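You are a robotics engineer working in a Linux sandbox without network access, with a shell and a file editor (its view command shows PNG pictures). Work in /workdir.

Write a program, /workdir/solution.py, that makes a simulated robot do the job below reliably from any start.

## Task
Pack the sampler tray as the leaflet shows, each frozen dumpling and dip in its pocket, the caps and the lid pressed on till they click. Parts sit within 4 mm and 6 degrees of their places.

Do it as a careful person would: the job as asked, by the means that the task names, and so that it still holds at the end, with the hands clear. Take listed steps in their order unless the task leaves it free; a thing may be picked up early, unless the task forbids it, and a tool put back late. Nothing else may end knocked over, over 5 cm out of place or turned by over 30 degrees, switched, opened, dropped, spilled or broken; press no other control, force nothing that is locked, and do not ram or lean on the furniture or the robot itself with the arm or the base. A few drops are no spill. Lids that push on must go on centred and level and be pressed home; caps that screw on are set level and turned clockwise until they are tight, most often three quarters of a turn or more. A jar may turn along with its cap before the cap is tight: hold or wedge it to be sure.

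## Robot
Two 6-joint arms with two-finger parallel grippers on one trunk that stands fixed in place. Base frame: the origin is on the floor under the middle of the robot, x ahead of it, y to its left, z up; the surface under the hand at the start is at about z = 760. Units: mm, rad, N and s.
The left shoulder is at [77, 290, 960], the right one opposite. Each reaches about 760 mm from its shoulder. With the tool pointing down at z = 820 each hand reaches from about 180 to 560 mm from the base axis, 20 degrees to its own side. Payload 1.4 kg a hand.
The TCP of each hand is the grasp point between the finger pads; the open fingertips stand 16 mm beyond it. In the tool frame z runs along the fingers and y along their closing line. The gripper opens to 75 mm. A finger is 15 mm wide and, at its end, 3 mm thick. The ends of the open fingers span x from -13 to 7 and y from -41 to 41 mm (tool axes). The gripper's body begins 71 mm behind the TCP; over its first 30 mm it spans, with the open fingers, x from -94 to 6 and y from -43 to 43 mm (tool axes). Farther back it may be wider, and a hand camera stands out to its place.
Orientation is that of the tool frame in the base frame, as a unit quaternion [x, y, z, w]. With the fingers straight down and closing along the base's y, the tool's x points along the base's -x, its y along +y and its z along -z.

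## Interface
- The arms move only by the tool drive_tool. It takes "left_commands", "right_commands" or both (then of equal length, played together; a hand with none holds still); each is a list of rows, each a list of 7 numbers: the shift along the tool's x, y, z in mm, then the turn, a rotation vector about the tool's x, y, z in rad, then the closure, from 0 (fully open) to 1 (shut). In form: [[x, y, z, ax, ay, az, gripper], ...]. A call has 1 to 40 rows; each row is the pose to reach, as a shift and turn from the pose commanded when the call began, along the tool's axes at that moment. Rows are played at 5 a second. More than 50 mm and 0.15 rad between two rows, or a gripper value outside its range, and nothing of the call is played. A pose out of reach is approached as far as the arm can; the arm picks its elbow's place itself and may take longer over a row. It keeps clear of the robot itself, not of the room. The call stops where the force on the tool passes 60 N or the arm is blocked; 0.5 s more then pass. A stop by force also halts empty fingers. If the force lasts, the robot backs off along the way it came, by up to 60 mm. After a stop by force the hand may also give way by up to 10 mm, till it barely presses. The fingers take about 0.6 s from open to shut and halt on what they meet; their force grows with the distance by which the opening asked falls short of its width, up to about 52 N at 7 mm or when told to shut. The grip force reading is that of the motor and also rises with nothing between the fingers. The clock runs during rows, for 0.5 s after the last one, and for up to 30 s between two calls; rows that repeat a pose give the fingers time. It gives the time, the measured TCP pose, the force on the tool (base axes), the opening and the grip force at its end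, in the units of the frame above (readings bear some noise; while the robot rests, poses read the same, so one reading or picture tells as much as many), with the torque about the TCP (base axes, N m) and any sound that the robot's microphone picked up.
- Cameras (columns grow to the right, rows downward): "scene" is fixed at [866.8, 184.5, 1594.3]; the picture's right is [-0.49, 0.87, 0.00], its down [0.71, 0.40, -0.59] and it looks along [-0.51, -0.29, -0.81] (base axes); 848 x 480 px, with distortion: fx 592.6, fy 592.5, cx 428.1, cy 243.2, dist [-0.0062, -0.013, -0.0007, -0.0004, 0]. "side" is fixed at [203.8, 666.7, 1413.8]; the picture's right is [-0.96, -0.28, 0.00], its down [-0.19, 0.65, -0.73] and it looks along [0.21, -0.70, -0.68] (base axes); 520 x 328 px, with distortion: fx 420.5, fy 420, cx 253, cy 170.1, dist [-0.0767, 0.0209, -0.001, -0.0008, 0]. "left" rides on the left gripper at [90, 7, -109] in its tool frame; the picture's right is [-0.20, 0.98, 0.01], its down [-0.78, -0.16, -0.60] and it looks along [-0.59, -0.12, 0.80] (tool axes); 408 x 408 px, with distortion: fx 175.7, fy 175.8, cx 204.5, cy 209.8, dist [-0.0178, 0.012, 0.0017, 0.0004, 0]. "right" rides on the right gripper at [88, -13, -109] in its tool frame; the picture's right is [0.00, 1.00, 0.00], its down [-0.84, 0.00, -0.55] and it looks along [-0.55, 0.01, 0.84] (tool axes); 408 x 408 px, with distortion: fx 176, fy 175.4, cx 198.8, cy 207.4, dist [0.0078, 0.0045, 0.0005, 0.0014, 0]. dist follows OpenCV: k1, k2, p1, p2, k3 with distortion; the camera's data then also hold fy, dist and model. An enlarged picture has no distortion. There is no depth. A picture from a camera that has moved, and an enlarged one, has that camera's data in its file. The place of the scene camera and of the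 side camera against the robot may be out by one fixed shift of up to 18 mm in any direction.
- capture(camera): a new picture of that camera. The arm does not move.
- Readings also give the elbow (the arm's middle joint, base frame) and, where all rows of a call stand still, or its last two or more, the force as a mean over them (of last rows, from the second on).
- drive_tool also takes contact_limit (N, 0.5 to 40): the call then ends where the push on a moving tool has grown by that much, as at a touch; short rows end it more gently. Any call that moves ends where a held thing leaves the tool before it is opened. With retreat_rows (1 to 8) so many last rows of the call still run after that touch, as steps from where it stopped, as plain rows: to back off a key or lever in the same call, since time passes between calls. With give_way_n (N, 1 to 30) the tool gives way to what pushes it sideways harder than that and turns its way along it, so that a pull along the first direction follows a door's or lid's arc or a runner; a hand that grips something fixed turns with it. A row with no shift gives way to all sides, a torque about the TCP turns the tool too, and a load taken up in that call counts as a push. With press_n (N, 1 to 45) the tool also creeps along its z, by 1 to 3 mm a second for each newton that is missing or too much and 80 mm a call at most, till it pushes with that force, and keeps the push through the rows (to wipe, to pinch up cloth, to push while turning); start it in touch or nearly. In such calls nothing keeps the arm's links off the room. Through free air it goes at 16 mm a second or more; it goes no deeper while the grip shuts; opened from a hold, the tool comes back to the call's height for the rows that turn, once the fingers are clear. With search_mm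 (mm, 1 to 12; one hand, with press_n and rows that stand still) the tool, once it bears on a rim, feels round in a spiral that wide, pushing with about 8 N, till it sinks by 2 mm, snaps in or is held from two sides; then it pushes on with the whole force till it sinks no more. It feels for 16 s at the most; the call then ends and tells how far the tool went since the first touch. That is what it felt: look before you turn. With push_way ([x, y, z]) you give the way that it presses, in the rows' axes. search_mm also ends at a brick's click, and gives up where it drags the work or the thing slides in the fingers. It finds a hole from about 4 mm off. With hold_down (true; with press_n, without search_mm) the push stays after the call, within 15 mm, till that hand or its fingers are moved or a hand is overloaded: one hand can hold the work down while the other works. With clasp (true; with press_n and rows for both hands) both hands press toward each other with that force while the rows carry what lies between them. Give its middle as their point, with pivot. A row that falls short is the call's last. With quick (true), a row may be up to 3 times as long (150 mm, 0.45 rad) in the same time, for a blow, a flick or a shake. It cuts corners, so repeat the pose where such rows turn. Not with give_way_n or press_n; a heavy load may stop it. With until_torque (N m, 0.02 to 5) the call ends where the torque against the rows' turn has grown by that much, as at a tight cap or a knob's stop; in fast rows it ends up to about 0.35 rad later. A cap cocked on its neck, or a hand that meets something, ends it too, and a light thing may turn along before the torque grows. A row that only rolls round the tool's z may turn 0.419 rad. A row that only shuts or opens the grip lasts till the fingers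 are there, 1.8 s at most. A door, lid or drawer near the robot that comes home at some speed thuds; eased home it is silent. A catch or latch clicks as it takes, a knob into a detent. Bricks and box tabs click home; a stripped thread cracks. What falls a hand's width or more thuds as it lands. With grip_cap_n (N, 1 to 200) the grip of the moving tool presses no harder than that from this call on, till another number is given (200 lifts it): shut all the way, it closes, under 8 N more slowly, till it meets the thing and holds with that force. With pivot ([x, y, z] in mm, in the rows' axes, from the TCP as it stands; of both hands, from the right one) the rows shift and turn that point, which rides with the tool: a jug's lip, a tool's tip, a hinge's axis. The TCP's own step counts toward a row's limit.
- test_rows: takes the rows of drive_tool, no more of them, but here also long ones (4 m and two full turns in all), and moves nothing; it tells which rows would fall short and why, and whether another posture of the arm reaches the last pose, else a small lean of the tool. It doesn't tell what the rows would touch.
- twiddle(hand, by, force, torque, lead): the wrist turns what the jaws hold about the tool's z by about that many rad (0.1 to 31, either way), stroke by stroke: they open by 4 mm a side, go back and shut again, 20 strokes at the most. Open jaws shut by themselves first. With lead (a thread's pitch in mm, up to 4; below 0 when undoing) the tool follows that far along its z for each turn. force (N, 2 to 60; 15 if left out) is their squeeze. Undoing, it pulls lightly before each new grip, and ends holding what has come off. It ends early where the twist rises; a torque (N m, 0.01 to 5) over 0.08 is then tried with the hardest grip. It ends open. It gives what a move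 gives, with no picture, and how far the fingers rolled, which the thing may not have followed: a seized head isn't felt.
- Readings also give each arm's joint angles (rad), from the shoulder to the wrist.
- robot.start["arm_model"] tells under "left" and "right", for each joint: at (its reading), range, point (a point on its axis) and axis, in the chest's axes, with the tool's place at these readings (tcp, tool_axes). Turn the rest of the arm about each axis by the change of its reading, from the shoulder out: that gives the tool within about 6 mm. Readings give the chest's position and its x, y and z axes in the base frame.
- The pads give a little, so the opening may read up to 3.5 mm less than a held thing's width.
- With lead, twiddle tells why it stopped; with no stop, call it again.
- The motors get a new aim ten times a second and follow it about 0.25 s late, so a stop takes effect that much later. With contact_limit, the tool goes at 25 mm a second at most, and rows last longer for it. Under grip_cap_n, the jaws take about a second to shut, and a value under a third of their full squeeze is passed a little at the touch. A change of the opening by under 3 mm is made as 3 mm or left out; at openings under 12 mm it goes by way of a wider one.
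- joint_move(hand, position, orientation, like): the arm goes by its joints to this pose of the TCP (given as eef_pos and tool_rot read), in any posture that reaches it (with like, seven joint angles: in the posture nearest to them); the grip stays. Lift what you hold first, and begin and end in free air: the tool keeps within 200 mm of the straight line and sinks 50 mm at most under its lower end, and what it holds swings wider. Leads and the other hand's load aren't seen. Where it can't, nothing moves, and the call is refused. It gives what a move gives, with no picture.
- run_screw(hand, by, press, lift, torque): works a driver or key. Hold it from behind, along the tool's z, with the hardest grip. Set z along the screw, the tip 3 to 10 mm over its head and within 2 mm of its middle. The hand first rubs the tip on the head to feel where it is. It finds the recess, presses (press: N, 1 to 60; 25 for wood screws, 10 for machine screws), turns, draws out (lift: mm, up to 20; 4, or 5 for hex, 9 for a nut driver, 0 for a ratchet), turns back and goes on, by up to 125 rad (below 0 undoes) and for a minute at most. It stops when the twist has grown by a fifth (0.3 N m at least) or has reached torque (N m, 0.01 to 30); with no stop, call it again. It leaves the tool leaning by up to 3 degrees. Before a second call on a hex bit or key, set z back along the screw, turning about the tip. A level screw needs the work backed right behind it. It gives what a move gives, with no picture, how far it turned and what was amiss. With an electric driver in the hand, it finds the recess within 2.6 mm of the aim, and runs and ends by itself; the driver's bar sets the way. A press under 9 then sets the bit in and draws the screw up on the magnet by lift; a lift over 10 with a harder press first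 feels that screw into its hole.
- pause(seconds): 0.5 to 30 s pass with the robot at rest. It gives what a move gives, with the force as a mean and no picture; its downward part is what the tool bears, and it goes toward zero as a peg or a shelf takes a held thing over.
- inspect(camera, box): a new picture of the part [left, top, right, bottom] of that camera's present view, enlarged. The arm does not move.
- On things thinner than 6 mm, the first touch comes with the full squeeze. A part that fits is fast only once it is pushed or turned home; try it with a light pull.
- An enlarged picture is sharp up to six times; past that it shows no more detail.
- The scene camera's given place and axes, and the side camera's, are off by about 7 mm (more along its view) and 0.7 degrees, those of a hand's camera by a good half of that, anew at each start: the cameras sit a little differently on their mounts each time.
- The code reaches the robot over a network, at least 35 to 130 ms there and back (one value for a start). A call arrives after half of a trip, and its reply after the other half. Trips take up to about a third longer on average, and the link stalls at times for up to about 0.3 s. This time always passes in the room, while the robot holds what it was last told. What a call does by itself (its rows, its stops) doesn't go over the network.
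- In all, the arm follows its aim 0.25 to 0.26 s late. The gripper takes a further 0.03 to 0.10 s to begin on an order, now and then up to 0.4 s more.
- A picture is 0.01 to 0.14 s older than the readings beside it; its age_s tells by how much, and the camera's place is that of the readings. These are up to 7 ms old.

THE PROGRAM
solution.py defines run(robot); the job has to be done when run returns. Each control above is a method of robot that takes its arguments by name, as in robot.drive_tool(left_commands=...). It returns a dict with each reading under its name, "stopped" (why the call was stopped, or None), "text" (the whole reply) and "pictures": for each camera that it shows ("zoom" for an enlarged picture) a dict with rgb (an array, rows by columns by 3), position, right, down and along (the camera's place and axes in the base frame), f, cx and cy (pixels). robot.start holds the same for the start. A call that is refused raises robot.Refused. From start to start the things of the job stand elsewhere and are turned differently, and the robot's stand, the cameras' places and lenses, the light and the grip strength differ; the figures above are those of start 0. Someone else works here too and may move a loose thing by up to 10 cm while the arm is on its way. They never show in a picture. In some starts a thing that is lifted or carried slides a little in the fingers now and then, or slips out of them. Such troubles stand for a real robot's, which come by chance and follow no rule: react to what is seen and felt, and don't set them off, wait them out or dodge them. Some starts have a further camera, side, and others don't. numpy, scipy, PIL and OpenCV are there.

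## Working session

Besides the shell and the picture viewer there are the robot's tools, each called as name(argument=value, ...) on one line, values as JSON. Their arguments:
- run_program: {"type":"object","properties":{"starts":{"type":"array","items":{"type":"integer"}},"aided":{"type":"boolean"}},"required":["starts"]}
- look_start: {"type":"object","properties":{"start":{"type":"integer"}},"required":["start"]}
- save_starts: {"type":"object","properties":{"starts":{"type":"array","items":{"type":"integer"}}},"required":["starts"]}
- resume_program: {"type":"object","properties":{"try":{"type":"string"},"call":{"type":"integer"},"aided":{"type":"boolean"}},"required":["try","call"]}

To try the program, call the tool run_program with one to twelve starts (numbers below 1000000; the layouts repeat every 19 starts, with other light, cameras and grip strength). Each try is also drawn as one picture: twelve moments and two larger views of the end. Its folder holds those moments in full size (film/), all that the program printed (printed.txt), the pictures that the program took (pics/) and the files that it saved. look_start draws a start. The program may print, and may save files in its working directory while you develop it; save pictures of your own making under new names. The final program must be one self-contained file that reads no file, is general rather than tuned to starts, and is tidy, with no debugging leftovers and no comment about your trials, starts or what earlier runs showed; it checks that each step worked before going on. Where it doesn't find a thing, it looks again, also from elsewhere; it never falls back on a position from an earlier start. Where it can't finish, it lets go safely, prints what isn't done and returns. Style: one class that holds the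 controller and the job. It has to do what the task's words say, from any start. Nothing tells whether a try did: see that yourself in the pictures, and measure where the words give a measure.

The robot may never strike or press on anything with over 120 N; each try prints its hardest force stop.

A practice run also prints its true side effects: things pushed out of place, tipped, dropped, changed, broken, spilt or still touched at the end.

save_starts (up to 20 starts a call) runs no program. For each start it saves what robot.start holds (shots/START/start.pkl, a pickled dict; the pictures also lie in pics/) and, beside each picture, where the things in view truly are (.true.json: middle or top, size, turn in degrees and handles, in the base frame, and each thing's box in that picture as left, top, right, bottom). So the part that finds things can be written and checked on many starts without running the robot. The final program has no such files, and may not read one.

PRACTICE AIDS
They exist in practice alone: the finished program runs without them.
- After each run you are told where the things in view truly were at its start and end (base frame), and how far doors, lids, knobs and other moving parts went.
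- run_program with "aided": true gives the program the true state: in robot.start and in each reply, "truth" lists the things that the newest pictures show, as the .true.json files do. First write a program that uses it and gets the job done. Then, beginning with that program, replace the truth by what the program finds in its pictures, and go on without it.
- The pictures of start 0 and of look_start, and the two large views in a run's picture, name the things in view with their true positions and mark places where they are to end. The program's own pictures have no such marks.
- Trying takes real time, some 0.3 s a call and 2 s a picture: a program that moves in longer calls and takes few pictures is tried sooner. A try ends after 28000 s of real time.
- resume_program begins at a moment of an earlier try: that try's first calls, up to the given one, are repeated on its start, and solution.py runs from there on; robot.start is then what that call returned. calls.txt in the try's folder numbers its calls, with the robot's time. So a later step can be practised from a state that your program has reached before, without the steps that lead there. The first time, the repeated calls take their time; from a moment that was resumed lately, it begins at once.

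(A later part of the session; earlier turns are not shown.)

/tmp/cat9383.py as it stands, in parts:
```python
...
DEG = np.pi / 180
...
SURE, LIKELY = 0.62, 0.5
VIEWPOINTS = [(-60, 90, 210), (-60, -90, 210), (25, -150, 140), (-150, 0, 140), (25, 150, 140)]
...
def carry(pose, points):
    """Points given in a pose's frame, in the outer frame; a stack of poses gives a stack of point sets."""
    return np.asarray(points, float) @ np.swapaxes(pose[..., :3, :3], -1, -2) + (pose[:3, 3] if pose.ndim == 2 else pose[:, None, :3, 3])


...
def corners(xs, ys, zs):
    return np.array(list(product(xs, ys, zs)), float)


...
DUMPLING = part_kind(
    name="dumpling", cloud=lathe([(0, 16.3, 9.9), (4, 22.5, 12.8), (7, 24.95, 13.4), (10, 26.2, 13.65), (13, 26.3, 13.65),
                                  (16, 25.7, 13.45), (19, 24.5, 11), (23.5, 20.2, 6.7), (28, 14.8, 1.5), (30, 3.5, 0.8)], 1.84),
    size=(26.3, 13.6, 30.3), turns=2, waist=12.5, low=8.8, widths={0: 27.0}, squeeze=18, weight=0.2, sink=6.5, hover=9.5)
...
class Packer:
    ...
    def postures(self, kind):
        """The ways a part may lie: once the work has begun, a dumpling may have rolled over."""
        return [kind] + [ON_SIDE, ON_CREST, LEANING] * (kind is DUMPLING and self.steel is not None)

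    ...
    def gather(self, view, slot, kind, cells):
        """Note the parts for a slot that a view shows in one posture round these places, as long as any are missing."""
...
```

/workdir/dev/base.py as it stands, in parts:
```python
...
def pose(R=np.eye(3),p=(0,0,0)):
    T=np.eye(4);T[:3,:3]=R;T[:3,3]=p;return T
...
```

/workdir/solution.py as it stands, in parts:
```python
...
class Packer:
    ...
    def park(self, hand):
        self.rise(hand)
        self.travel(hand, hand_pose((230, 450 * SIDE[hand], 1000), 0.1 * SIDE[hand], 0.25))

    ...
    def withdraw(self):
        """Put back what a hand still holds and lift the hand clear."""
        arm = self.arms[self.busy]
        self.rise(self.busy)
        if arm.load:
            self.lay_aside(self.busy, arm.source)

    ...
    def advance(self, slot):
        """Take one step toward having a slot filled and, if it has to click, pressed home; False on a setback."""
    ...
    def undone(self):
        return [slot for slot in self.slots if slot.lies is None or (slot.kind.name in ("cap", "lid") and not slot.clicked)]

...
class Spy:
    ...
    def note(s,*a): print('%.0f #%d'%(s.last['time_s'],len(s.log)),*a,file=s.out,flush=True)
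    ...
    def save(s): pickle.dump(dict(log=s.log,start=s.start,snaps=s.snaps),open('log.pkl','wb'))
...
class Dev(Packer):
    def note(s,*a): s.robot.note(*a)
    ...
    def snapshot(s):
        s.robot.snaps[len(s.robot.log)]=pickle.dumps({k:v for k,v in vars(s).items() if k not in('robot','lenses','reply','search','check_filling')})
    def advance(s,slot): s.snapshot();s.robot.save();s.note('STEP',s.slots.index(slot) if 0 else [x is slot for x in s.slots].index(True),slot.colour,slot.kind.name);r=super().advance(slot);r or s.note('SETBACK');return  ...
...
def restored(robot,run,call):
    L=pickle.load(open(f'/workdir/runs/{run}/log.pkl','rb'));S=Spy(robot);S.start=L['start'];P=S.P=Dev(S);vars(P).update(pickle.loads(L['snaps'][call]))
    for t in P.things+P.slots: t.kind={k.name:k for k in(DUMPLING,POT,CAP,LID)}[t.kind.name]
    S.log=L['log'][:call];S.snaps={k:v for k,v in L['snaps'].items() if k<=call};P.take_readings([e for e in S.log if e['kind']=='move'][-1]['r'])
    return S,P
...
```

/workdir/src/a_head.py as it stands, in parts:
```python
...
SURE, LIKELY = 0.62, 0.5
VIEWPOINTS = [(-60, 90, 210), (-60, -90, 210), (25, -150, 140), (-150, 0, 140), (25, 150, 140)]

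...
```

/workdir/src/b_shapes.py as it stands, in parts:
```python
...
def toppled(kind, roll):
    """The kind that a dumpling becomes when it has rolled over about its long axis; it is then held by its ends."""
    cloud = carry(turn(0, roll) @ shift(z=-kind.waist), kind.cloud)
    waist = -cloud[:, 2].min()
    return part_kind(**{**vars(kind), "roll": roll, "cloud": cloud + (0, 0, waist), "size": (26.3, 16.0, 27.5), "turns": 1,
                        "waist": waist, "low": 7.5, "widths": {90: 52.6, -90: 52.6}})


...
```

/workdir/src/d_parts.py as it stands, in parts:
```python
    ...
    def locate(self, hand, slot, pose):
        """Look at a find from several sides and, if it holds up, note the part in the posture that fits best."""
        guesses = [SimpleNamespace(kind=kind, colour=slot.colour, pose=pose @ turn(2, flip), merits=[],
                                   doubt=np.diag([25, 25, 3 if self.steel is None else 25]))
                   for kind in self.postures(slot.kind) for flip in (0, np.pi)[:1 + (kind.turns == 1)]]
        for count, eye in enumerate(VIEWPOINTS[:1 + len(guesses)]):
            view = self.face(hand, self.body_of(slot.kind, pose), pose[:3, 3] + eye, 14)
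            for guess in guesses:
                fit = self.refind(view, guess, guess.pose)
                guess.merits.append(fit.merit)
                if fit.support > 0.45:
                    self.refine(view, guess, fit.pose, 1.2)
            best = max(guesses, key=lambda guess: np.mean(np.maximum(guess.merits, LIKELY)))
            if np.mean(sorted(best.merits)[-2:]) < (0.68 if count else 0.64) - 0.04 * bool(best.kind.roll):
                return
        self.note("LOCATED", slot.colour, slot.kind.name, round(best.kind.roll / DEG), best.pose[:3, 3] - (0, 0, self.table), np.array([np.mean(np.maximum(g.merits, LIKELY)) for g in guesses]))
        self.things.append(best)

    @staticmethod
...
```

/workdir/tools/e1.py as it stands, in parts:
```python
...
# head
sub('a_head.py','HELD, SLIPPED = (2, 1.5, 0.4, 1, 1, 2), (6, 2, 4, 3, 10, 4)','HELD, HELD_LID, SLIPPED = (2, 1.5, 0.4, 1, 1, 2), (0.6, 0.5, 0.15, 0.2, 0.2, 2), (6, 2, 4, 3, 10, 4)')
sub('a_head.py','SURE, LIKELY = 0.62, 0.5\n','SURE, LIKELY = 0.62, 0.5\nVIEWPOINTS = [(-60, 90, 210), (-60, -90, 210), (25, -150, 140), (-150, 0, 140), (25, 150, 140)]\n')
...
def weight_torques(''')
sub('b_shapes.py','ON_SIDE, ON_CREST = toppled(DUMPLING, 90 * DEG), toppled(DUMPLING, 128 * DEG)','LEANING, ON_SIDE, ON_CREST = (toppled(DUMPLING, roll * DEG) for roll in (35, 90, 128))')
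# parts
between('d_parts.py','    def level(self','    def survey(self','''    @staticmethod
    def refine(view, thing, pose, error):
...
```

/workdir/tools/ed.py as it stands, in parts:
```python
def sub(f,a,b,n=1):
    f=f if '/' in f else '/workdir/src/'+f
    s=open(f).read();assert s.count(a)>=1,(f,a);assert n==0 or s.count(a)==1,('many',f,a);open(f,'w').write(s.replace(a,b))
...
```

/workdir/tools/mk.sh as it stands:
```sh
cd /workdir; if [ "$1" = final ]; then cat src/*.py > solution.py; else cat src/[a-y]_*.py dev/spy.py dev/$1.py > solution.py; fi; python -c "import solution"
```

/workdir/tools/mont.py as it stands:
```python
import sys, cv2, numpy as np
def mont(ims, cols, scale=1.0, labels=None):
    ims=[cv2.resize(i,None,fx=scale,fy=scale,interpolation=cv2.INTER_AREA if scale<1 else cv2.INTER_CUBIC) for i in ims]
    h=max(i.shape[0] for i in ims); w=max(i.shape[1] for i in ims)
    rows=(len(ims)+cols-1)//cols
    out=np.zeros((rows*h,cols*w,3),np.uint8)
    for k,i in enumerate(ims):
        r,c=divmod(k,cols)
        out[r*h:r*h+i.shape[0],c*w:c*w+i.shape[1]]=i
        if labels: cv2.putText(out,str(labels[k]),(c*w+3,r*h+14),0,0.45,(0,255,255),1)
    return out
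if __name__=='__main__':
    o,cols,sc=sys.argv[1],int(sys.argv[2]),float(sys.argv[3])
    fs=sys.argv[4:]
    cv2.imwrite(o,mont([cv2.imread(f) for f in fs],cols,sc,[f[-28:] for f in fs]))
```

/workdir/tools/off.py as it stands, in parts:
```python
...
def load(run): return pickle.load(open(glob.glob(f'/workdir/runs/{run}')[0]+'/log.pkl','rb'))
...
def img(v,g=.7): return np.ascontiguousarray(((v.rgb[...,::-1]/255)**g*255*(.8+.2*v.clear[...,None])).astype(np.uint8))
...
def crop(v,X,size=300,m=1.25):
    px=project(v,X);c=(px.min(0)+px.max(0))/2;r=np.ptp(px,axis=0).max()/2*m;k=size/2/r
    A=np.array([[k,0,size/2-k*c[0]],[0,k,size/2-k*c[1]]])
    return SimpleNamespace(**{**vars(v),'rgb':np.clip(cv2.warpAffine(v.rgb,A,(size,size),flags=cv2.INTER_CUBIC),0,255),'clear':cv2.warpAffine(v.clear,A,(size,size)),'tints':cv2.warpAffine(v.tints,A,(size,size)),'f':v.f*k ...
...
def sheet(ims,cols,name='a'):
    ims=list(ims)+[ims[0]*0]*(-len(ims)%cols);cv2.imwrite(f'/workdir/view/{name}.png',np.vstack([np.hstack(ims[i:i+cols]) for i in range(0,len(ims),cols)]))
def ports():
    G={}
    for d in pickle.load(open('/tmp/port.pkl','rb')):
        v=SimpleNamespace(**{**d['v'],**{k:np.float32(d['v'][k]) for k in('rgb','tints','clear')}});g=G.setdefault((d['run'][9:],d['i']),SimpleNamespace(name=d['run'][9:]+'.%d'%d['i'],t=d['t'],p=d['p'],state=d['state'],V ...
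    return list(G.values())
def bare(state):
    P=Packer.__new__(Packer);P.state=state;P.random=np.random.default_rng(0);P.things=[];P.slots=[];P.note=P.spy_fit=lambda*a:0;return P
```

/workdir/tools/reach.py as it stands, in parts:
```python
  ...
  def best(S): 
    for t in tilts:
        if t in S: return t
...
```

```bash
cd /workdir/tools; ls /tmp/port.pkl && cat > t_loc.py <<'EOF'
from off import *
from multiprocessing import Pool
G=ports()
def job(i):
    g=G[i];P=bare(g.state);P.steel=1;slot=SimpleNamespace(kind=DUMPLING,colour=g.colour,lies=None);P.slots=[slot];notes=[];P.note=lambda*a:notes.append(a);calls=[]
    def face(hand,points,eye,margin):
        calls.append(1);return min(g.V[1:],key=lambda v:np.linalg.norm(v.eye[:3,3]-eye))
    P.face=face;t=time.time();cells=np.array([[g.p[0]+8,g.p[1]-6,P.table]])
    real=P.locate;P.locate=lambda h,s,pose:real(h,s,pose) if np.linalg.norm(pose[:2,3]-g.p[:2])<20 else None
    for kind in P.postures(DUMPLING): P.gather(g.V[0],slot,kind,cells)
    b=P.things[0] if P.things else None
    return g.t['tilt'],'%5s %6s %3d views %d %.0fs '%(g.name,g.colour,g.t['tilt'],len(calls),time.time()-t)+('-> %3d err %s %s'%(round(b.kind.roll/DEG),(carry(b.pose,b.kind.cloud*P.scale).max(0)+carry(b.pose,b.kind.cloud*P.scale).min(0))/2-g.p,notes[-1][-1]) if b else 'NONE')
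for _,o in sorted(Pool(2).map(job,range(len(G)),1)): print(o)
EOF
time python t_loc.py
```

```text
/tmp/port.pkl
  4.2  white   0 views 5 2s ->   0 err [-0.68  0.3  -0.44] [0.96 0.77 0.74 0.84 0.84 0.85 0.83]
  4.6  green   0 views 5 2s ->   0 err [-1.4   0.83  0.15] [0.68 0.58 0.56 0.56 0.58 0.55 0.58]
  4.7 purple   0 views 5 2s ->   0 err [-0.87  1.21  0.92] [0.69 0.53 0.53 0.62 0.57 0.57 0.63]
  4.8  green   0 views 5 2s ->   0 err [-1.31  0.8  -0.06] [0.81 0.6  0.55 0.68 0.66 0.64 0.71]
 16.5  white   0 views 5 2s ->   0 err [0.79 0.23 0.64] [0.78 0.57 0.57 0.68 0.62 0.6  0.74]
 16.7  green   0 views 5 2s ->   0 err [0.34 0.69 1.13] [0.76 0.57 0.56 0.67 0.63 0.62 0.66]
 16.8 purple   0 views 5 2s ->   0 err [-0.16  1.53  0.57] [0.75 0.53 0.52 0.65 0.6  0.63 0.68]
 24.1  green   0 views 5 1s ->   0 err [-0.77  0.26 -0.96] [0.75 0.59 0.56 0.66 0.6  0.59 0.65]
 24.2  green   0 views 5 1s ->   0 err [-1.26  0.05  0.36] [0.73 0.59 0.59 0.67 0.63 0.6  0.66]
 24.4  white   0 views 5 2s ->   0 err [-1.47 -0.79 -0.27] [0.77 0.58 0.58 0.69 0.62 0.66 0.72]
 24.5  white   0 views 5 2s ->   0 err [-1.07  0.29 -0.89] [0.74 0.52 0.54 0.65 0.58 0.61 0.67]
 24.6 purple   0 views 5 2s ->   0 err [-2.5   0.38  0.  ] [0.77 0.61 0.6  0.67 0.68 0.62 0.67]
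 24.8 purple   0 views 5 2s ->   0 err [-2.9   1.91  0.08] [0.72 0.59 0.6  0.64 0.62 0.59 0.64]
 16.0  green   9 views 5 2s ->   0 err [-0.64  1.18 -0.18] [0.78 0.62 0.62 0.68 0.73 0.69 0.64]
  4.4 purple  70 views 3 1s NONE
  4.5  green  87 views 6 2s NONE
  4.3 purple  89 views 5 2s ->  90 err [-0.63  1.05  1.33] [0.5  0.67 0.56 0.57 0.52 0.51 0.6 ]
  4.1  white  90 views 5 2s ->  90 err [ 1.55  0.3  -0.07] [0.6  0.63 0.71 0.63 0.65 0.65 0.61]
 24.0  green  90 views 5 2s ->  90 err [-1.21 -2.33 -2.23] [0.6  0.72 0.64 0.64 0.63 0.58 0.61]
 24.3 purple  90 views 5 1s ->  90 err [-2.08 -0.94 -0.44] [0.6  0.71 0.62 0.65 0.62 0.6  0.65]
 16.3  white  97 views 5 2s ->  90 err [2.16 0.19 1.33] [0.7  0.72 0.8  0.65 0.71 0.71 0.6 ]
  4.0  white 111 views 5 2s -> 128 err [0.37 2.8  2.01] [0.81 0.77 0.87 0.84 0.92 0.87 0.74]
 16.2  green 116 views 5 2s -> 128 err [1.62 4.68 3.74] [0.57 0.61 0.6  0.65 0.61 0.6  0.63]
 16.4 purple 128 views 5 2s -> 128 err [-0.18 -0.81  4.3 ] [0.62 0.59 0.55 0.72 0.57 0.57 0.66]
 16.6 purple 128 views 5 2s -> 128 err [-2.16  1.63  3.75] [0.62 0.59 0.57 0.72 0.59 0.59 0.65]
 24.7  white 128 views 5 2s -> 128 err [-3.2  -1.17  1.97] [0.54 0.67 0.68 0.61 0.82 0.75 0.63]
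 16.1  white 131 views 5 2s -> 128 err [-0.35  3.48  2.46] [0.81 0.72 0.75 0.91 0.72 0.81 0.83]
real	0m27.244s
user	0m43.467s
sys	0m7.471s
```

```bash
cd /workdir/tools; cat > t_loc2.py <<'EOF'
from off import *
G=[g for g in ports() if g.name in('4.4','4.5','16.2','4.3')];ims=[]
for g in G:
    P=bare(g.state);P.steel=1;slot=SimpleNamespace(kind=DUMPLING,colour=g.colour,lies=None);P.slots=[slot];rf=P.refind;print(g.name,g.p[2]-P.table)
    P.face=lambda hand,points,eye,margin:(print(),min(g.V[1:],key=lambda v:np.linalg.norm(v.eye[:3,3]-eye)))[1]
    def refind(v,part,pose,*a):
        f=rf(v,part,pose,*a);print('%d:%.2f'%(round(part.kind.roll/DEG),f.merit),end=' ');return f
    P.refind=refind;cells=np.array([[g.p[0]+8,g.p[1]-6,P.table]]);real=P.locate;P.locate=lambda h,s,pose:(real(h,s,pose),print('|')) if np.linalg.norm(pose[:2,3]-g.p[:2])<20 else None
    for kind in P.postures(DUMPLING): P.gather(g.V[0],slot,kind,cells)
    ims+=[img(crop(v,g.p+corners(*[(-22,22)]*3),180,1.1)) for v in g.V]
sheet(ims,8)
EOF
python t_loc2.py
```

```text
4.3 16.999999999999886
0:0.45 0:0.52 90:0.76 
0:0.39 90:0.65 90:0.60 128:0.59 128:0.43 35:0.51 35:0.57 
0:0.42 90:0.78 90:0.70 128:0.74 128:0.48 35:0.44 35:0.78 
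0:0.49 90:0.63 90:0.45 128:0.53 128:0.59 35:0.41 35:0.55 
0:0.49 90:0.60 90:0.49 128:0.46 128:0.52 35:0.50 35:0.53 
0:0.44 90:0.71 90:0.50 128:0.45 128:0.51 35:0.54 35:0.55 |
4.4 27.999999999999886
0:0.62 
0:0.49 90:0.53 90:0.60 128:0.49 128:0.51 35:0.49 35:0.48 
0:0.54 90:0.66 90:0.52 128:0.60 128:0.51 35:0.61 35:0.56 |
0:0.52 90:0.60 90:0.73 128:0.60 128:0.74 35:0.61 
0:0.48 90:0.54 90:0.46 128:0.46 128:0.49 35:0.49 35:0.47 |
35:0.74 4.5 12.999999999999886
0:0.69 0:0.53 90:0.65 
0:0.65 90:0.75 90:0.74 128:0.72 128:0.70 35:0.57 35:0.75 
0:0.45 90:0.52 90:0.46 128:0.43 128:0.44 35:0.42 35:0.49 |
90:0.59 128:0.68 128:0.62 
0:0.61 90:0.74 90:0.75 128:0.71 128:0.72 35:0.74 35:0.58 
0:0.39 90:0.45 90:0.52 128:0.43 128:0.40 35:0.49 35:0.40 |
35:0.69 35:0.61 
0:0.63 90:0.73 90:0.75 128:0.71 128:0.72 35:0.74 35:0.60 
0:0.40 90:0.45 90:0.52 128:0.44 128:0.41 35:0.47 35:0.43 |
16.2 18.0
0:0.53 90:0.67 
0:0.63 90:0.59 90:0.66 128:0.70 128:0.72 35:0.69 35:0.60 
0:0.47 90:0.73 90:0.60 128:0.66 128:0.49 35:0.44 35:0.69 
0:0.48 90:0.55 90:0.46 128:0.66 128:0.44 35:0.44 35:0.62 
0:0.52 90:0.57 90:0.61 128:0.54 128:0.59 35:0.56 35:0.55 
0:0.68 90:0.60 90:0.63 128:0.71 128:0.76 35:0.76 35:0.68 |
```

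View /workdir/view/a.png

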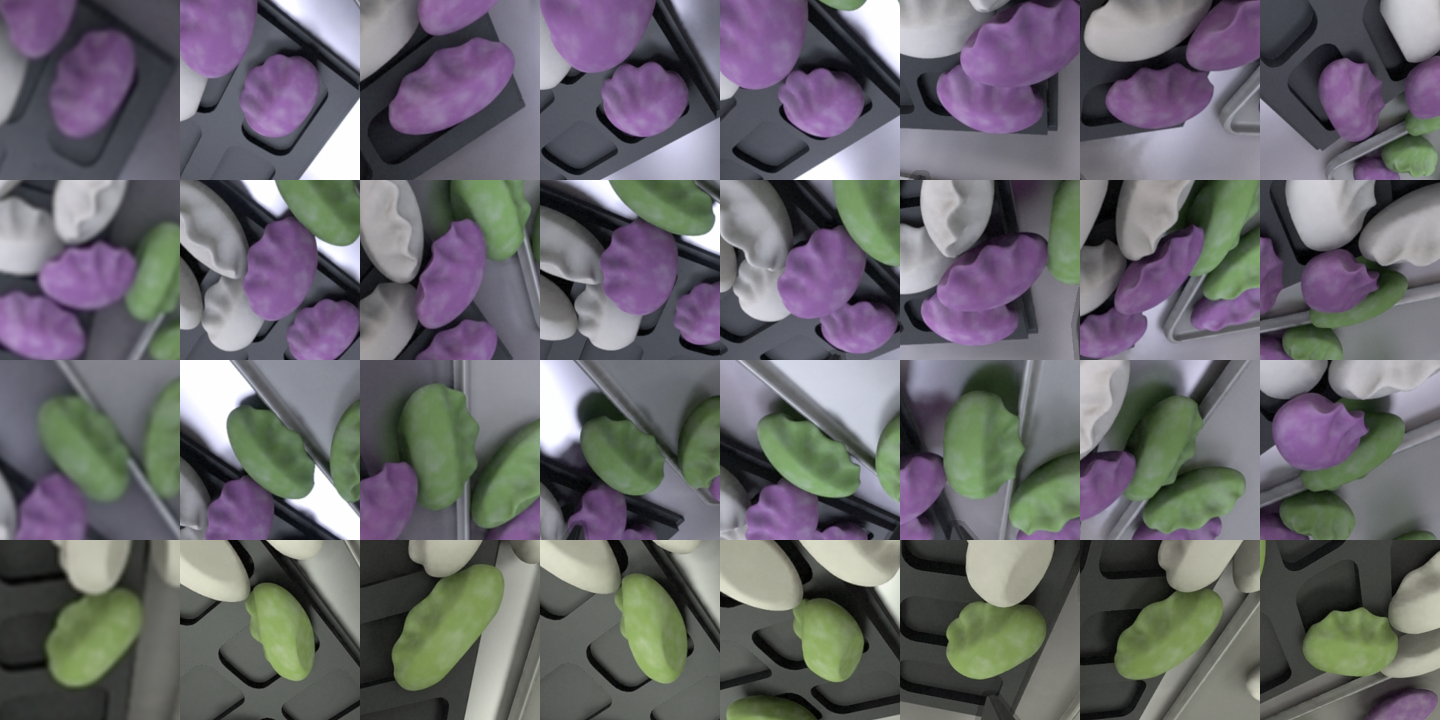

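```bash
cd /workdir/tools; python - <<'EOF'
from ed import *
sub('d_parts.py','''            if np.mean(sorted(best.merits)[-2:]) < (0.68 if count else 0.64) - 0.04 * bool(best.kind.roll):
                return
''','''            if max(best.merits) < SURE:
                return
''')
sub('d_parts.py','for count, eye in enumerate(VIEWPOINTS[:1 + len(guesses)]):','for eye in VIEWPOINTS[:1 + len(guesses)]:')
sub('d_parts.py','''        self.things.append(best)
''','''        if np.mean(sorted(best.merits)[-2:]) > (0.65 if best.kind.roll else 0.68):
            self.things.append(best)
''')
EOF
python t_loc.py | tail -14 | cut -c1-70; ls ../dev; cat ../dev/res*.py | head -30; for s in 11 48 40 26; do python -c "
import pickle;L=pickle.load(open('/workdir/runs/019_start$s/log.pkl','rb'));print($s,sorted(L['snaps']))"; done
```

```text
 16.0  green   9 views 5 2s ->   0 err [-0.64  1.18 -0.18] [0.78 0.62 
  4.4 purple  70 views 2 1s NONE
  4.5  green  87 views 5 2s ->  90 err [-1.44  0.07  1.37] [0.54 0.62 
  4.3 purple  89 views 5 2s ->  90 err [-0.63  1.05  1.33] [0.5  0.67 
  4.1  white  90 views 5 2s ->  90 err [ 1.55  0.3  -0.07] [0.6  0.63 
 24.0  green  90 views 5 2s ->  90 err [-1.21 -2.33 -2.23] [0.6  0.72 
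 24.3 purple  90 views 5 2s ->  90 err [-2.08 -0.94 -0.44] [0.6  0.71 
 16.3  white  97 views 5 2s ->  90 err [2.16 0.19 1.33] [0.7  0.72 0.8
  4.0  white 111 views 5 2s -> 128 err [0.37 2.8  2.01] [0.81 0.77 0.8
 16.2  green 116 views 5 2s -> 128 err [1.62 4.68 3.74] [0.57 0.61 0.6
 16.4 purple 128 views 5 2s -> 128 err [-0.18 -0.81  4.3 ] [0.62 0.59 
 16.6 purple 128 views 5 2s -> 128 err [-2.16  1.63  3.75] [0.62 0.59 
 24.7  white 128 views 5 2s -> 128 err [-3.2  -1.17  1.97] [0.54 0.67 
 16.1  white 131 views 5 2s -> 128 err [-0.35  3.48  2.46] [0.81 0.72 
base.py
exp1.py
exp2.py
exp3.py
exp4.py
full.py
spy.py
x1.py
x2.py
x3.py
x4.py
x5.py
x6.py
11 [169, 208, 229, 249, 278, 307, 326, 340, 640]
48 [173, 193, 213, 245, 267, 289, 312, 333, 352, 383, 393, 698]
40 [252, 275, 285, 328, 339, 353]
26 [131, 146, 157, 219, 245, 268]cat: '../dev/res*.py': No such file or directory
```

```bash
cd /workdir/tools; cat > mkres.py <<'EOF'
import sys,pickle,os
T=[]
for a in sys.argv[2:]:
    r,s,c=a.split(':');run='%03d_start%s'%(int(r),s);L=pickle.load(open(f'/workdir/runs/{run}/log.pkl','rb'));e=[e for e in L['log'][:int(c)] if e['kind']=='move'][-1]['r']
    assert int(c) in L['snaps'];T.append((run,int(c),list(e['left_eef_pos'])+list(e['right_eef_pos'])))
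open('/workdir/dev/res.py','w').write('''def run(robot):
    T=%r
    run,call,_=min(T,key=lambda t:np.abs(np.r_[robot.start['left_eef_pos'],robot.start['right_eef_pos']]-t[2]).sum());S,P=restored(robot,run,call);P.setbacks=min(P.setbacks,1)
    goal=len(P.undone())-%s
    try:
        while len(P.undone())>max(goal,0) and P.setbacks<5:
            n=len(P.undone())
            if not P.advance(P.undone()[0]): P.setbacks+=1;P.withdraw()
            elif len(P.undone())<n: P.setbacks=0
        P.park(P.busy)
    except Exception: S.note(traceback.format_exc());print('crashed',traceback.format_exc()[-300:])
    finally: P.snapshot();S.save()
'''%(T,sys.argv[1]))
os.system('sh /workdir/tools/mk.sh res')
EOF
python mkres.py 1 19:11:340 19:48:393 19:40:285 19:26:219; ls -la ../solution.py
```

```text
-rw-r--r-- 1 agent agent 96913 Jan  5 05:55 ../solution.py
```

resume_program(try="019_start11", call=340, aided=true)

```text
start 11: the program ran to its end; ended at 645 s after 114 calls; force stops 0; side effects: none; picture: runs/020_start11/film.png
truly, at the start (base frame, mm): black sampler tray middle [415.0, -212.0, 768.0], turned -99.0 degrees; frozen white dumpling middle [405.0, 69.0, 782.0], turned 169.0 degrees; frozen white dumpling middle [340.0, 136.0, 782.0], turned 28.0 degrees; frozen white dumpling middle [343.0, 63.0, 782.0], turned -97.0 degrees; frozen green dumpling middle [417.0, 185.0, 782.0], turned 45.0 degrees; frozen green dumpling middle [473.0, 118.0, 782.0], turned -162.0 degrees; frozen green dumpling middle [472.0, 28.0, 782.0], turned -131.0 degrees; frozen purple dumpling middle [465.0, 176.0, 782.0], turned -82.0 degrees; frozen purple dumpling middle [401.0, 120.0, 782.0], turned -71.0 degrees; frozen purple dumpling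 middle [358.0, 202.0, 782.0], turned 3.0 degrees; red dip pot middle [237.0, 4.0, 776.0], turned -19.0 degrees; yellow dip pot middle [300.0, -215.0, 776.0], turned 68.0 degrees; white pot cap middle [220.0, -56.0, 768.0], turned 53.0 degrees; white pot cap middle [312.0, -85.0, 768.0], turned 32.0 degrees; clear sampler lid middle [386.0, -520.0, 794.0], turned -156.0 degrees; frozen dumpling tray middle [401.0, 120.0, 768.0], turned -96.0 degrees
truly, at the end (base frame, mm): black sampler tray middle [416.0, -212.0, 768.0], turned -100.0 degrees; frozen white dumpling middle [384.0, -121.0, 783.0], turned -97.0 degrees; frozen white dumpling middle [452.0, -256.0, 783.0], turned 81.0 degrees; frozen white dumpling middle [419.0, -191.0, 783.0], turned -99.0 degrees; frozen green dumpling middle [417.0, 185.0, 782.0], turned 45.0 degrees; frozen green dumpling middle [431.0, -127.0, 783.0], turned -101.0 degrees; frozen green dumpling middle [463.0, -194.0, 783.0], turned -101.0 degrees; frozen purple dumpling middle [465.0, 176.0, 782.0], turned -82.0 degrees; frozen purple dumpling middle [401.0, 120.0, 782.0], turned -71.0 degrees; frozen purple dumpling middle [358.0, 202.0, 782.0], turned 3.0 degrees; red dip pot middle [237.0, 4.0, 776.0], turned -19.0 degrees; yellow dip pot middle [300.0, -215.0, 776.0], turned 68.0 degrees; white pot cap middle [220.0, -56.0, 768.0], turned 53.0 degrees; white pot cap middle [309.0, -87.0, 768.0], turned 32.0 degrees; clear sampler lid middle [386.0, -520.0, 794.0], turned -156.0 degrees; frozen dumpling tray middle [401.0, 120.0, 768.0], turned -96.0 degrees
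```

```bash
cd /workdir; ls runs | tail -3; grep -v "locate_\|gather_\| tray sup" runs/020_start11/notes.txt | cut -c1-170
```

```text
019_start53
019_start9
020_start11
483 #340 STEP 4 green dumpling
502 #352 LOCATED green dumpling 128 [ 271.75 -123.91    0.06] [0.61 0.61 0.59 0.57 0.74 0.62 0.58]
502 #352 MOVE right [ 272. -124.  762.] yaw 90 lean 0 pitch 6 cost 9.2 RELAY [ 311. -406.  762.] roll 128 by -40
507 #354     confirm_greendumpling128a sup 0.69 shown 1.00 sur 0.3 [-0.8  0.8 -0.  -0.   0.  -2.9] sc 0.74 fit-true [ 4.   0.5 11. ] yaw -0 tilt 128
509 #355     settle 0 [-1.1  0.7 -1.8 -0.3 -0.5 -0.1] 
509 #356     confirm_greendumpling128a sup 0.64 shown 1.00 sur 0.1 [-0.3 -0.   0.1  0.   0.  -1.1] sc 0.71 fit-true [ 3.9  0.8 11.3] yaw -0 tilt 128
523 #370     settle 13 [-0.8  1.1 -0.9  0.2  0.1 -0. ] 
523 #371     confirm_greendumpling128a sup 0.70 shown 1.00 sur 0.5 [-0.2  0.  -0.7  0.   0.  -0.2] sc 0.74 fit-true [ 4.   0.8 10.6] yaw -0 tilt 128
526 #373 gripped 51.4 52.99447940198097 [ 1.97 -0.42 -2.13  0.    0.   -0.  ]
527 #375     held_greendumpling128a sup 0.77 shown 0.75 sur 3.9 [-1.7  0.7 -0.   0.1 -1.5  7. ] sc 0.00 fit-true [ 3.8 -0.5 10.6] yaw 0 tilt 128
532 #377     settle 0 [ 0.7  1.5 -1.8 -0.4 -0.2 -0. ] 
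534 #378 lower 0 [-3.11 -1.88  0.76 -0.4   0.92 -0.07] [-1.4, 0.6, 2.1] 51.4
535 #379 eased [-0.07 -0.03  0.36 -0.4   0.92  0.  ]
538 #382 STEP 4 green dumpling
555 #394 LOCATED green dumpling 90 [ 306.79 -403.13    0.86] [0.57 0.72 0.59 0.59 0.61 0.53 0.64]
555 #394 MOVE right [ 307. -403.  763.] yaw 90 lean 0 pitch 30 cost 3.0 RELAY [ 250. -441.  762.] roll 90 by -70
562 #396     confirm_greendumpling90a sup 0.71 shown 1.00 sur 0.9 [ 0.5 -0.2 -0.3  0.  -0.  13.9] sc 0.67 fit-true [3.1 1.3 3.6] yaw 0 tilt 90
564 #397     settle 0 [-0.6  0.2  1.5 -0.2 -0.4  0.3] 
564 #398     confirm_greendumpling90a sup 0.76 shown 1.00 sur 0.7 [ 0.7  1.8 -1.8 -0.  -0.   4.7] sc 0.68 fit-true [4.7 2.2 1.8] yaw 0 tilt 90
569 #403     settle 4 [-0.3  0.1  0.3 -0.  -0.3  0. ] 
569 #404     confirm_greendumpling90a sup 0.77 shown 1.00 sur 1.2 [ 0.3  1.8 -0.4  0.  -0.1  1.3] sc 0.70 fit-true [5.5 2.9 2. ] yaw 0 tilt 90
573 #406 gripped 50.2 52.99447940198097 [-0.09 -0.94  0.42 -0.01  0.    0.02]
574 #408     held_greendumpling90a sup 0.74 shown 0.73 sur 1.1 [ 1.9 -0.7 -0.   0.2 -0.1 -0.4] sc 0.00 fit-true [3.6 1.1 2.9] yaw 0 tilt 90
581 #410     settle 0 [ 0.7 -1.6 -2.2 -0.1  0.  -0.2] 
582 #411 lower 0 [ 1.03 -0.41  2.55 -0.48  0.3   0.12] [-0.2, 1.7, 3.4] 50.2
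583 #412 lower 2 [ 0.99 -2.01  2.04 -1.27  0.24  0.2 ] [0.0, 2.2, 6.0] 50.2
584 #413 lower 5 [ 0.85 -3.27  1.85 -1.9   0.03  0.03] [1.9, 1.8, 13.2] 50.2
585 #414 eased [ 0.57  0.16  0.75 -2.06  0.05  0.15]
589 #417 STEP 4 green dumpling
609 #429 LOCATED green dumpling 0 [ 252.82 -437.23    0.43] [0.73 0.58 0.58 0.61 0.65 0.65 0.62]
609 #429 MOVE right [ 253. -437.  762.] yaw -0 lean 0 pitch 6 cost 3.9 to slot
618 #431     confirm_greendumpling sup 0.79 shown 1.00 sur 0.2 [ 0.5 -0.4 -0.4  0.  -0.1 -0.1] sc 0.81 fit-true [ 0.5 -0.6 -1. ] yaw -1 tilt 0
620 #432     settle 0 [-0.8  0.4 -0.7 -0.   0.  -0.1] 
620 #433     confirm_greendumpling sup 0.86 shown 1.00 sur 0.2 [-0.  -0.5  0.4  0.  -0.1 -0. ] sc 0.82 fit-true [ 0.4 -1.1 -0.3] yaw -1 tilt 0
621 #434     settle 0 [-0.7  0.2  0.6 -0.2  0.3 -0. ] 
621 #435     confirm_greendumpling sup 0.84 shown 1.00 sur 0.3 [-0.2 -0.3  0.2  0.  -0.   0.1] sc 0.80 fit-true [ 0.2 -1.2 -0.2] yaw -0 tilt 0
624 #437 gripped 26.2 27.202489426872358 [-0.89 -0.49  0.66 -0.   -0.    0.  ]
626 #439     held_greendumpling sup 0.89 shown 0.63 sur 0.5 [ 0.4  0.3  0.  -0.  -0.4  0. ] sc 0.00 fit-true [ 0.7 -0.8 -0.5] yaw -0 tilt 0
629 #441     held_greendumpling sup 0.88 shown 0.60 sur 0.2 [-0.3 -0.1  0.   0.   0.1 -0.3] sc 0.00 fit-true [ 1.5 -1.1 -0.1] yaw -0 tilt 2
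631 #443     held_greendumpling sup 0.91 shown 0.60 sur 0.1 [-0.1  0.   0.  -0.   0.1 -0. ] sc 0.00 fit-true [ 1.  -1.2 -0.3] yaw -1 tilt 1
634 #446     settle 3 [-0.2 -0.1 -0.3 -0.5 -0.2 -0.3] 
636 #447 lower 0 [-0.5  -1.17  3.31 -0.16 -0.08  0.02] [-1.1, -0.4, 0.3] 26.1
637 #448 lower 2 [ 0.66 -0.78  0.91 -0.22 -0.21 -0.26] [0.1, 0.3, 0.1] 26.1
638 #449 eased [-0.72  0.05  0.6  -0.21 -0.02  0.03]
641 #453     check_slot_greendumpling sup 0.92 shown 1.00 sur 0.7 [ 0.3  1.1  0.3 -0.   0.3 -1.2] sc 0.82 fit-true [ 0.9 -1.1  0.5] yaw -0 tilt 0
641 #453 check green dumpling 0.92 [ 0.28  1.14  0.26 -0.03  0.3  -1.16]
```

```bash
cd /workdir/tools; python - <<'EOF'
from ed import *
sub('a_head.py','[(-60, 90, 210), (-60, -90, 210), (25, -150, 140), (-150, 0, 140), (25, 150, 140)]','[(-60, 90, 210), (25, 150, 140), (-150, 0, 140), (25, -150, 140), (-60, -90, 210)]')
sub('d_parts.py','VIEWPOINTS[:1 + len(guesses)]','VIEWPOINTS[::1 if len(guesses) > 1 else 4]')
sub('b_shapes.py','{90: 52.6, -90: 52.6}','{90: 51.6, -90: 51.6}')
EOF
python t_loc.py | tail -14 | cut -c1-70; python mkres.py 1 19:11:340 19:48:393 19:40:285 19:26:219
```

```text
 16.0  green   9 views 5 2s ->   0 err [-0.64  1.28 -0.3 ] [0.78 0.59 
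  4.4 purple  70 views 2 1s NONE
  4.5  green  87 views 5 2s ->  90 err [-1.01 -1.89  2.15] [0.55 0.62 
  4.3 purple  89 views 5 2s ->  90 err [-0.31  1.04  0.21] [0.51 0.67 
  4.1  white  90 views 5 2s ->  90 err [ 0.93  0.95 -0.1 ] [0.63 0.65 
 24.0  green  90 views 5 2s ->  90 err [-0.53 -2.18 -1.3 ] [0.6  0.69 
 24.3 purple  90 views 5 2s ->  90 err [-1.27 -0.73 -0.52] [0.6  0.72 
 16.3  white  97 views 5 2s ->  90 err [ 0.48  1.42 -0.9 ] [0.67 0.72 
  4.0  white 111 views 5 2s -> 128 err [0.44 2.7  2.13] [0.81 0.78 0.8
 16.2  green 116 views 5 2s -> 128 err [0.82 3.98 3.62] [0.57 0.6  0.6
 16.4 purple 128 views 5 2s -> 128 err [-1.05 -1.73  4.5 ] [0.63 0.6  
 16.6 purple 128 views 5 2s -> 128 err [-2.44  1.78  4.87] [0.62 0.59 
 24.7  white 128 views 5 2s -> 128 err [-3.26 -1.01  2.86] [0.54 0.66 
 16.1  white 131 views 5 2s -> 128 err [0.85 4.63 1.8 ] [0.82 0.75 0.8
```

resume_program(try="019_start48", call=393, aided=true)

```text
start 48: the program ran to its end; ended at 847 s after 249 calls; force stops 0; side effects: none; picture: runs/021_start48/film.png
truly, at the start (base frame, mm): black sampler tray middle [530.0, 81.0, 770.0], turned -90.0 degrees; frozen white dumpling middle [425.0, 362.0, 783.0], turned 64.0 degrees; frozen white dumpling middle [366.0, 312.0, 783.0], turned 80.0 degrees; frozen white dumpling middle [519.0, 291.0, 783.0], turned 39.0 degrees; frozen green dumpling middle [404.0, 438.0, 783.0], turned 132.0 degrees; frozen green dumpling middle [462.0, 419.0, 783.0], turned -9.0 degrees; frozen green dumpling middle [491.0, 359.0, 783.0], turned -152.0 degrees; frozen purple dumpling middle [333.0, 397.0, 783.0], turned -51.0 degrees; frozen purple dumpling middle [464.0, 303.0, 783.0], turned -146.0 degrees; frozen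 purple dumpling middle [403.0, 254.0, 783.0], turned -8.0 degrees; red dip pot middle [317.0, 491.0, 778.0], turned 179.0 degrees; yellow dip pot middle [336.0, 136.0, 778.0], turned -50.0 degrees; white pot cap middle [381.0, 18.0, 769.0], turned -116.0 degrees; white pot cap middle [402.0, -96.0, 769.0], turned -96.0 degrees; clear sampler lid middle [590.0, -220.0, 795.0], turned -56.0 degrees; frozen dumpling tray middle [438.0, 352.0, 769.0], turned -66.0 degrees
truly, at the end (base frame, mm): black sampler tray middle [534.0, 80.0, 770.0], turned -93.0 degrees; frozen white dumpling middle [536.0, 105.0, 784.0], turned -92.0 degrees; frozen white dumpling middle [576.0, 42.0, 784.0], turned 88.0 degrees; frozen white dumpling middle [493.0, 165.0, 784.0], turned -92.0 degrees; frozen green dumpling middle [536.0, 164.0, 784.0], turned -92.0 degrees; frozen green dumpling middle [576.0, 102.0, 784.0], turned 88.0 degrees; frozen green dumpling middle [489.0, 45.0, 784.0], turned 88.0 degrees; frozen purple dumpling middle [333.0, 397.0, 783.0], turned -51.0 degrees; frozen purple dumpling middle [581.0, 161.0, 784.0], turned -92.0 degrees; frozen purple dumpling middle [529.0, 38.0, 782.0], turned 69.0 degrees; red dip pot middle [317.0, 491.0, 778.0], turned 179.0 degrees; yellow dip pot middle [336.0, 136.0, 778.0], turned -50.0 degrees; white pot cap middle [381.0, 18.0, 769.0], turned -116.0 degrees; white pot cap middle [402.0, -96.0, 769.0], turned -96.0 degrees; clear sampler lid middle [590.0, -220.0, 795.0], turned -56.0 degrees; frozen dumpling tray middle [438.0, 352.0, 769.0], turned -66.0 degrees
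```

resume_program(try="019_start40", call=285, aided=true)

```text
start 40: the program ran to its end; ended at 696 s after 174 calls; force stops 0; side effects: none; picture: runs/022_start40/film.png
truly, at the start (base frame, mm): black sampler tray middle [454.0, -188.0, 771.0], turned -91.0 degrees; frozen white dumpling middle [359.0, 168.0, 784.0], turned 10.0 degrees; frozen white dumpling middle [434.0, 81.0, 784.0], turned -10.0 degrees; frozen white dumpling middle [483.0, 168.0, 784.0], turned -85.0 degrees; frozen green dumpling middle [412.0, 180.0, 784.0], turned 124.0 degrees; frozen green dumpling middle [363.0, 20.0, 784.0], turned -20.0 degrees; frozen green dumpling middle [423.0, 19.0, 784.0], turned -122.0 degrees; frozen purple dumpling middle [341.0, 70.0, 784.0], turned 126.0 degrees; frozen purple dumpling middle [487.0, 80.0, 784.0], turned 82.0 degrees; frozen purple dumpling middle [464.0, -8.0, 784.0], turned -96.0 degrees; red dip pot middle [345.0, -195.0, 779.0], turned 3.0 degrees; yellow dip pot middle [326.0, -89.0, 779.0], turned 64.0 degrees; white pot cap middle [326.0, -344.0, 770.0], turned -164.0 degrees; white pot cap middle [295.0, -487.0, 770.0], turned 9.0 degrees; clear sampler lid middle [435.0, -570.0, 796.0], turned -88.0 degrees; frozen dumpling tray middle [422.0, 84.0, 770.0], turned -90.0 degrees
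truly, at the end (base frame, mm): black sampler tray middle [450.0, -188.0, 771.0], turned -90.0 degrees; frozen white dumpling middle [450.0, -164.0, 785.0], turned -90.0 degrees; frozen white dumpling middle [493.0, -226.0, 785.0], turned 90.0 degrees; frozen white dumpling middle [483.0, 168.0, 784.0], turned -85.0 degrees; frozen green dumpling middle [413.0, 180.0, 784.0], turned 124.0 degrees; frozen green dumpling middle [364.0, 20.0, 784.0], turned -21.0 degrees; frozen green dumpling middle [423.0, 19.0, 784.0], turned -122.0 degrees; frozen purple dumpling middle [342.0, 70.0, 784.0], turned 126.0 degrees; frozen purple dumpling middle [488.0, 80.0, 784.0], turned 82.0 degrees; frozen purple dumpling middle [464.0, -8.0, 784.0], turned -96.0 degrees; red dip pot middle [345.0, -195.0, 779.0], turned 3.0 degrees; yellow dip pot middle [326.0, -89.0, 779.0], turned 64.0 degrees; white pot cap middle [326.0, -344.0, 770.0], turned -164.0 degrees; white pot cap middle [295.0, -487.0, 770.0], turned 9.0 degrees; clear sampler lid middle [435.0, -570.0, 796.0], turned -88.0 degrees
```

resume_program(try="019_start26", call=219, aided=true)

```text
start 26: the program ran to its end; ended at 567 s after 170 calls; force stops 0; side effects: none; picture: runs/023_start26/film.png
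truly, at the start (base frame, mm): black sampler tray middle [536.0, -120.0, 768.0], turned -83.0 degrees; frozen white dumpling middle [470.0, 301.0, 781.0], turned 104.0 degrees; frozen white dumpling middle [498.0, 134.0, 781.0], turned -175.0 degrees; frozen white dumpling middle [440.0, 161.0, 781.0], turned -20.0 degrees; frozen green dumpling middle [591.0, 236.0, 781.0], turned 29.0 degrees; frozen green dumpling middle [514.0, 202.0, 781.0], turned 38.0 degrees; frozen green dumpling middle [582.0, 179.0, 781.0], turned 149.0 degrees; frozen purple dumpling middle [532.0, 288.0, 781.0], turned 139.0 degrees; frozen purple dumpling middle [457.0, 206.0, 781.0], turned 158.0 degrees; frozen purple dumpling middle [559.0, 130.0, 781.0], turned -173.0 degrees; red dip pot middle [416.0, -33.0, 775.0], turned 4.0 degrees; yellow dip pot middle [433.0, 59.0, 775.0], turned 11.0 degrees; white pot cap middle [369.0, -222.0, 767.0], turned -66.0 degrees; white pot cap middle [382.0, -148.0, 767.0], turned 104.0 degrees; clear sampler lid middle [487.0, -453.0, 792.0], turned 87.0 degrees; frozen dumpling tray middle [521.0, 209.0, 768.0], turned -102.0 degrees
truly, at the end (base frame, mm): black sampler tray middle [536.0, -120.0, 768.0], turned -83.0 degrees; frozen white dumpling middle [470.0, 301.0, 781.0], turned 104.0 degrees; frozen white dumpling middle [498.0, 134.0, 781.0], turned -175.0 degrees; frozen white dumpling middle [584.0, -151.0, 782.0], turned 97.0 degrees; frozen green dumpling middle [591.0, 236.0, 781.0], turned 29.0 degrees; frozen green dumpling middle [514.0, 202.0, 781.0], turned 38.0 degrees; frozen green dumpling middle [582.0, 179.0, 781.0], turned 149.0 degrees; frozen purple dumpling middle [532.0, 288.0, 781.0], turned 139.0 degrees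; frozen purple dumpling middle [457.0, 206.0, 781.0], turned 158.0 degrees; frozen purple dumpling middle [559.0, 130.0, 781.0], turned -173.0 degrees; red dip pot middle [416.0, -33.0, 775.0], turned 4.0 degrees; yellow dip pot middle [433.0, 59.0, 775.0], turned 11.0 degrees; white pot cap middle [369.0, -222.0, 767.0], turned -66.0 degrees; white pot cap middle [382.0, -148.0, 767.0], turned 104.0 degrees; clear sampler lid middle [487.0, -453.0, 792.0], turned 87.0 degrees; frozen dumpling tray middle [521.0, 209.0, 768.0], turned -102.0 degrees
```

```bash
cd /workdir; for r in 021_start48 022_start40 023_start26; do echo == $r; grep -E "STEP|LOCATED|MOVE|gripped|lost|SETBACK|check |TEXT|FAR|Trace" runs/$r/notes.txt | cut -c1-150; done
```

```text
== 021_start48
568 #393 STEP 7 purple dumpling
589 #407 LOCATED purple dumpling 90 [519.62  39.58   5.8 ] [0.55 0.68 0.58 0.56 0.61 0.57 0.59]
589 #407 MOVE left [520.  40. 771.] yaw 90 lean 0 pitch 30 cost 4.4 RELAY [445. 298. 769.] roll 90 by -70
604 #419 TEXT stopped in row 1 (left hand): the held thing left the tool; the commanded pose is now the measured one ['stopped in row 1 (left hand): t
604 #419 gripped 33.9 50.469065148286155 [ 0.01 -0.32 -2.77  0.    0.    0.06]
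607 #421 SETBACK
609 #422 STEP 7 purple dumpling
632 #436 LOCATED purple dumpling 35 [529.25  40.07   1.15] [0.5  0.67 0.55 0.62 0.53 0.51 0.69]
632 #436 MOVE left [529.  40. 766.] yaw -90 lean 0 pitch 18 cost 8.1 RELAY [418. 280. 769.] roll 35 by -23
713 #515 SETBACK
714 #516 STEP 7 purple dumpling
718 #519 check white dumpling 0.8 [-0.49 -0.07  0.2   0.1  -0.13  0.63]
718 #520 check white dumpling 0.93 [-1.43  0.34  0.31  0.22  0.08  0.38]
718 #521 check white dumpling 1.05 [ 0.78 -1.52  0.22 -0.01  0.36  1.03]
718 #522 check green dumpling 0.55 [-0.66 -1.87  0.08 -0.07  0.05  1.29]
718 #523 check green dumpling 0.81 [-0.33 -1.67  0.15  0.08  0.28  0.66]
718 #524 check green dumpling 0.67 [-0.05 -0.13  0.12 -0.03 -0.12  0.33]
718 #525 check purple dumpling 0.61 [ 0.45  0.4   0.15 -0.06  0.08  0.87]
718 #525 MOVE left [528.  41. 766.] yaw -90 lean 9 pitch 18 cost 9.6 RELAY [393. 291. 769.] roll 35 by -23
803 #605 SETBACK
805 #606 STEP 7 purple dumpling
805 #606 MOVE left [528.  38. 767.] yaw -90 lean 9 pitch 18 cost 10.9 RELAY [397. 269. 769.] roll 35 by -23
840 #640     settle 13 [-5.9  0.2 -3.4 -0.4 -0.3  0.2] FAR
840 #640 SETBACK
== 022_start40
426 #285 STEP 1 white dumpling
452 #300 LOCATED white dumpling 128 [361.21 147.48   4.38] [0.68 0.68 0.69 0.82 0.62 0.66 0.72]
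452 #300 MOVE left [361. 147. 770.] yaw -90 lean 9 pitch -0 cost 7.0 RELAY [355. 157. 769.] roll 128 by -40
479 #322 gripped 50.2 51.71689067338267 [ 0.82  2.24 -1.05 -0.01 -0.01  0.  ]
482 #323 TEXT stopped in row 4 (left hand): the held thing left the tool; the commanded pose is now the measured one ['stopped in row 4 (left hand): t
482 #323 lost 18.2
482 #323 SETBACK
482 #323 STEP 1 white dumpling
505 #337 LOCATED white dumpling 128 [362.1  153.9    3.24] [0.62 0.7  0.58 0.79 0.54 0.57 0.72]
505 #337 MOVE right [362. 154. 768.] yaw 90 lean -9 pitch 12 cost 10.7 RELAY [ 300. -391.  765.] roll 128 by -40
522 #346 gripped 49.2 51.71689067338267 [-0.45  0.32  1.57  0.    0.01 -0.02]
536 #355 STEP 1 white dumpling
553 #367 LOCATED white dumpling 90 [ 301.03 -390.34    0.55] [0.7  0.77 0.88 0.71 0.78 0.8  0.6 ]
553 #367 MOVE right [ 301. -390.  766.] yaw 90 lean 0 pitch 36 cost 3.1 RELAY [ 303. -418.  765.] roll 90 by -70
566 #377 gripped 48.5 51.71689067338267 [-0.84 -0.38  0.26 -0.    0.   -0.12]
567 #378 TEXT stopped in row 3 (right hand): the held thing left the tool; the commanded pose is now the measured one ['stopped in row 3 (right hand):
567 #378 lost 34.6
567 #378 SETBACK
569 #379 STEP 1 white dumpling
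591 #393 LOCATED white dumpling 90 [ 304.6  -387.64    0.69] [0.72 0.87 0.74 0.72 0.69 0.65 0.76]
595 #396 check white dumpling 0.96 [ 0.04 -1.69  0.2   0.02 -0.17 -0.06]
595 #396 MOVE right [ 305. -388.  766.] yaw -90 lean 0 pitch -24 cost 5.4 RELAY [378. 104. 769.] roll 90 by -70
607 #404 gripped 51.2 51.737983818036874 [-0.73 -0.84 -0.42 -0.    0.    0.01]
622 #413 STEP 1 white dumpling
648 #427 LOCATED white dumpling 0 [376.39  99.82   3.51] [0.76 0.52 0.53 0.63 0.61 0.6  0.66]
656 #431 check white dumpling 0.95 [-0.01 -1.69  0.17 -0.01 -0.14 -0.21]
656 #431 MOVE right [376. 100. 769.] yaw -0 lean -3 pitch -12 cost 5.5 to slot
673 #442 gripped 26.4 27.075030354979734 [-0.18  2.77  1.91  0.01  0.   -0.  ]
691 #457 check white dumpling 1.08 [ 0.37  1.05  0.27 -0.06  0.09 -0.37]
== 023_start26
324 #219 STEP 0 white dumpling
324 #219 MOVE right [ 588. -152.  770.] yaw -0 lean 9 pitch -0 cost 4.8 to slot
344 #233 gripped 21.0 25.878914996338406 [-0.99 -5.59 -5.62 -0.01 -0.    0.05]
346 #234 TEXT stopped in row 1 (right hand): the held thing left the tool; the commanded pose is now the measured one ['stopped in row 1 (right hand):
348 #235 SETBACK
349 #236 STEP 0 white dumpling
369 #250 LOCATED white dumpling 35 [ 589.23 -149.48    5.61] [0.93 0.83 0.78 0.97 0.85 0.79 1.05]
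369 #250 MOVE right [ 589. -149.  771.] yaw 90 lean 0 pitch 36 cost 3.4 RELAY [ 418. -275.  765.] roll 35 by -23
385 #263 gripped 49.3 49.45748199300228 [ 0.09 -0.04  0.36  0.    0.   -0.02]
398 #274 STEP 0 white dumpling
417 #286 LOCATED white dumpling 0 [ 420.03 -275.9    -0.12] [0.88 0.63 0.63 0.72 0.7  0.64 0.75]
417 #286 MOVE right [ 420. -276.  765.] yaw -0 lean 9 pitch -0 cost 4.2 to slot
434 #295 gripped 25.5 25.878914996338406 [-0.14  1.5   1.13  0.01  0.01  0.  ]
449 #309 check white dumpling 1.04 [-1.19  3.6   0.77 -0.41 -1.14 -0.34]
452 #312 check white dumpling 1.04 [-1.4   5.1   0.29  0.36 -0.45  1.88]
457 #315 check white dumpling 1.07 [-2.81  4.61  0.22  0.17  0.59  2.2 ]
473 #325 LOCATED white dumpling 35 [ 586.09 -149.95    4.98] [0.96 0.75 0.8  0.82 0.96 1.   0.78]
473 #325 SETBACK
473 #325 STEP 0 white dumpling
477 #327 MOVE right [ 586. -150.  770.] yaw 90 lean 0 pitch 30 cost 4.3 RELAY [ 407. -272.  765.] roll 35 by -23
489 #338 gripped 49.3 49.47319375440722 [-0.11 -1.24 -0.74 -0.01  0.   -0.  ]
503 #349 STEP 0 white dumpling
524 #361 LOCATED white dumpling 0 [ 407.77 -271.88   -0.08] [0.87 0.61 0.6  0.71 0.64 0.65 0.76]
528 #363 MOVE right [ 408. -272.  765.] yaw -0 lean -12 pitch 6 cost 5.6 to slot
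544 #373 gripped 25.9 25.885607242367847 [ 0.37 -0.73 -0.36 -0.01 -0.   -0.02]
563 #388 check white dumpling 1.08 [ 1.1   1.37  0.24 -0.03  0.28  0.14]
```

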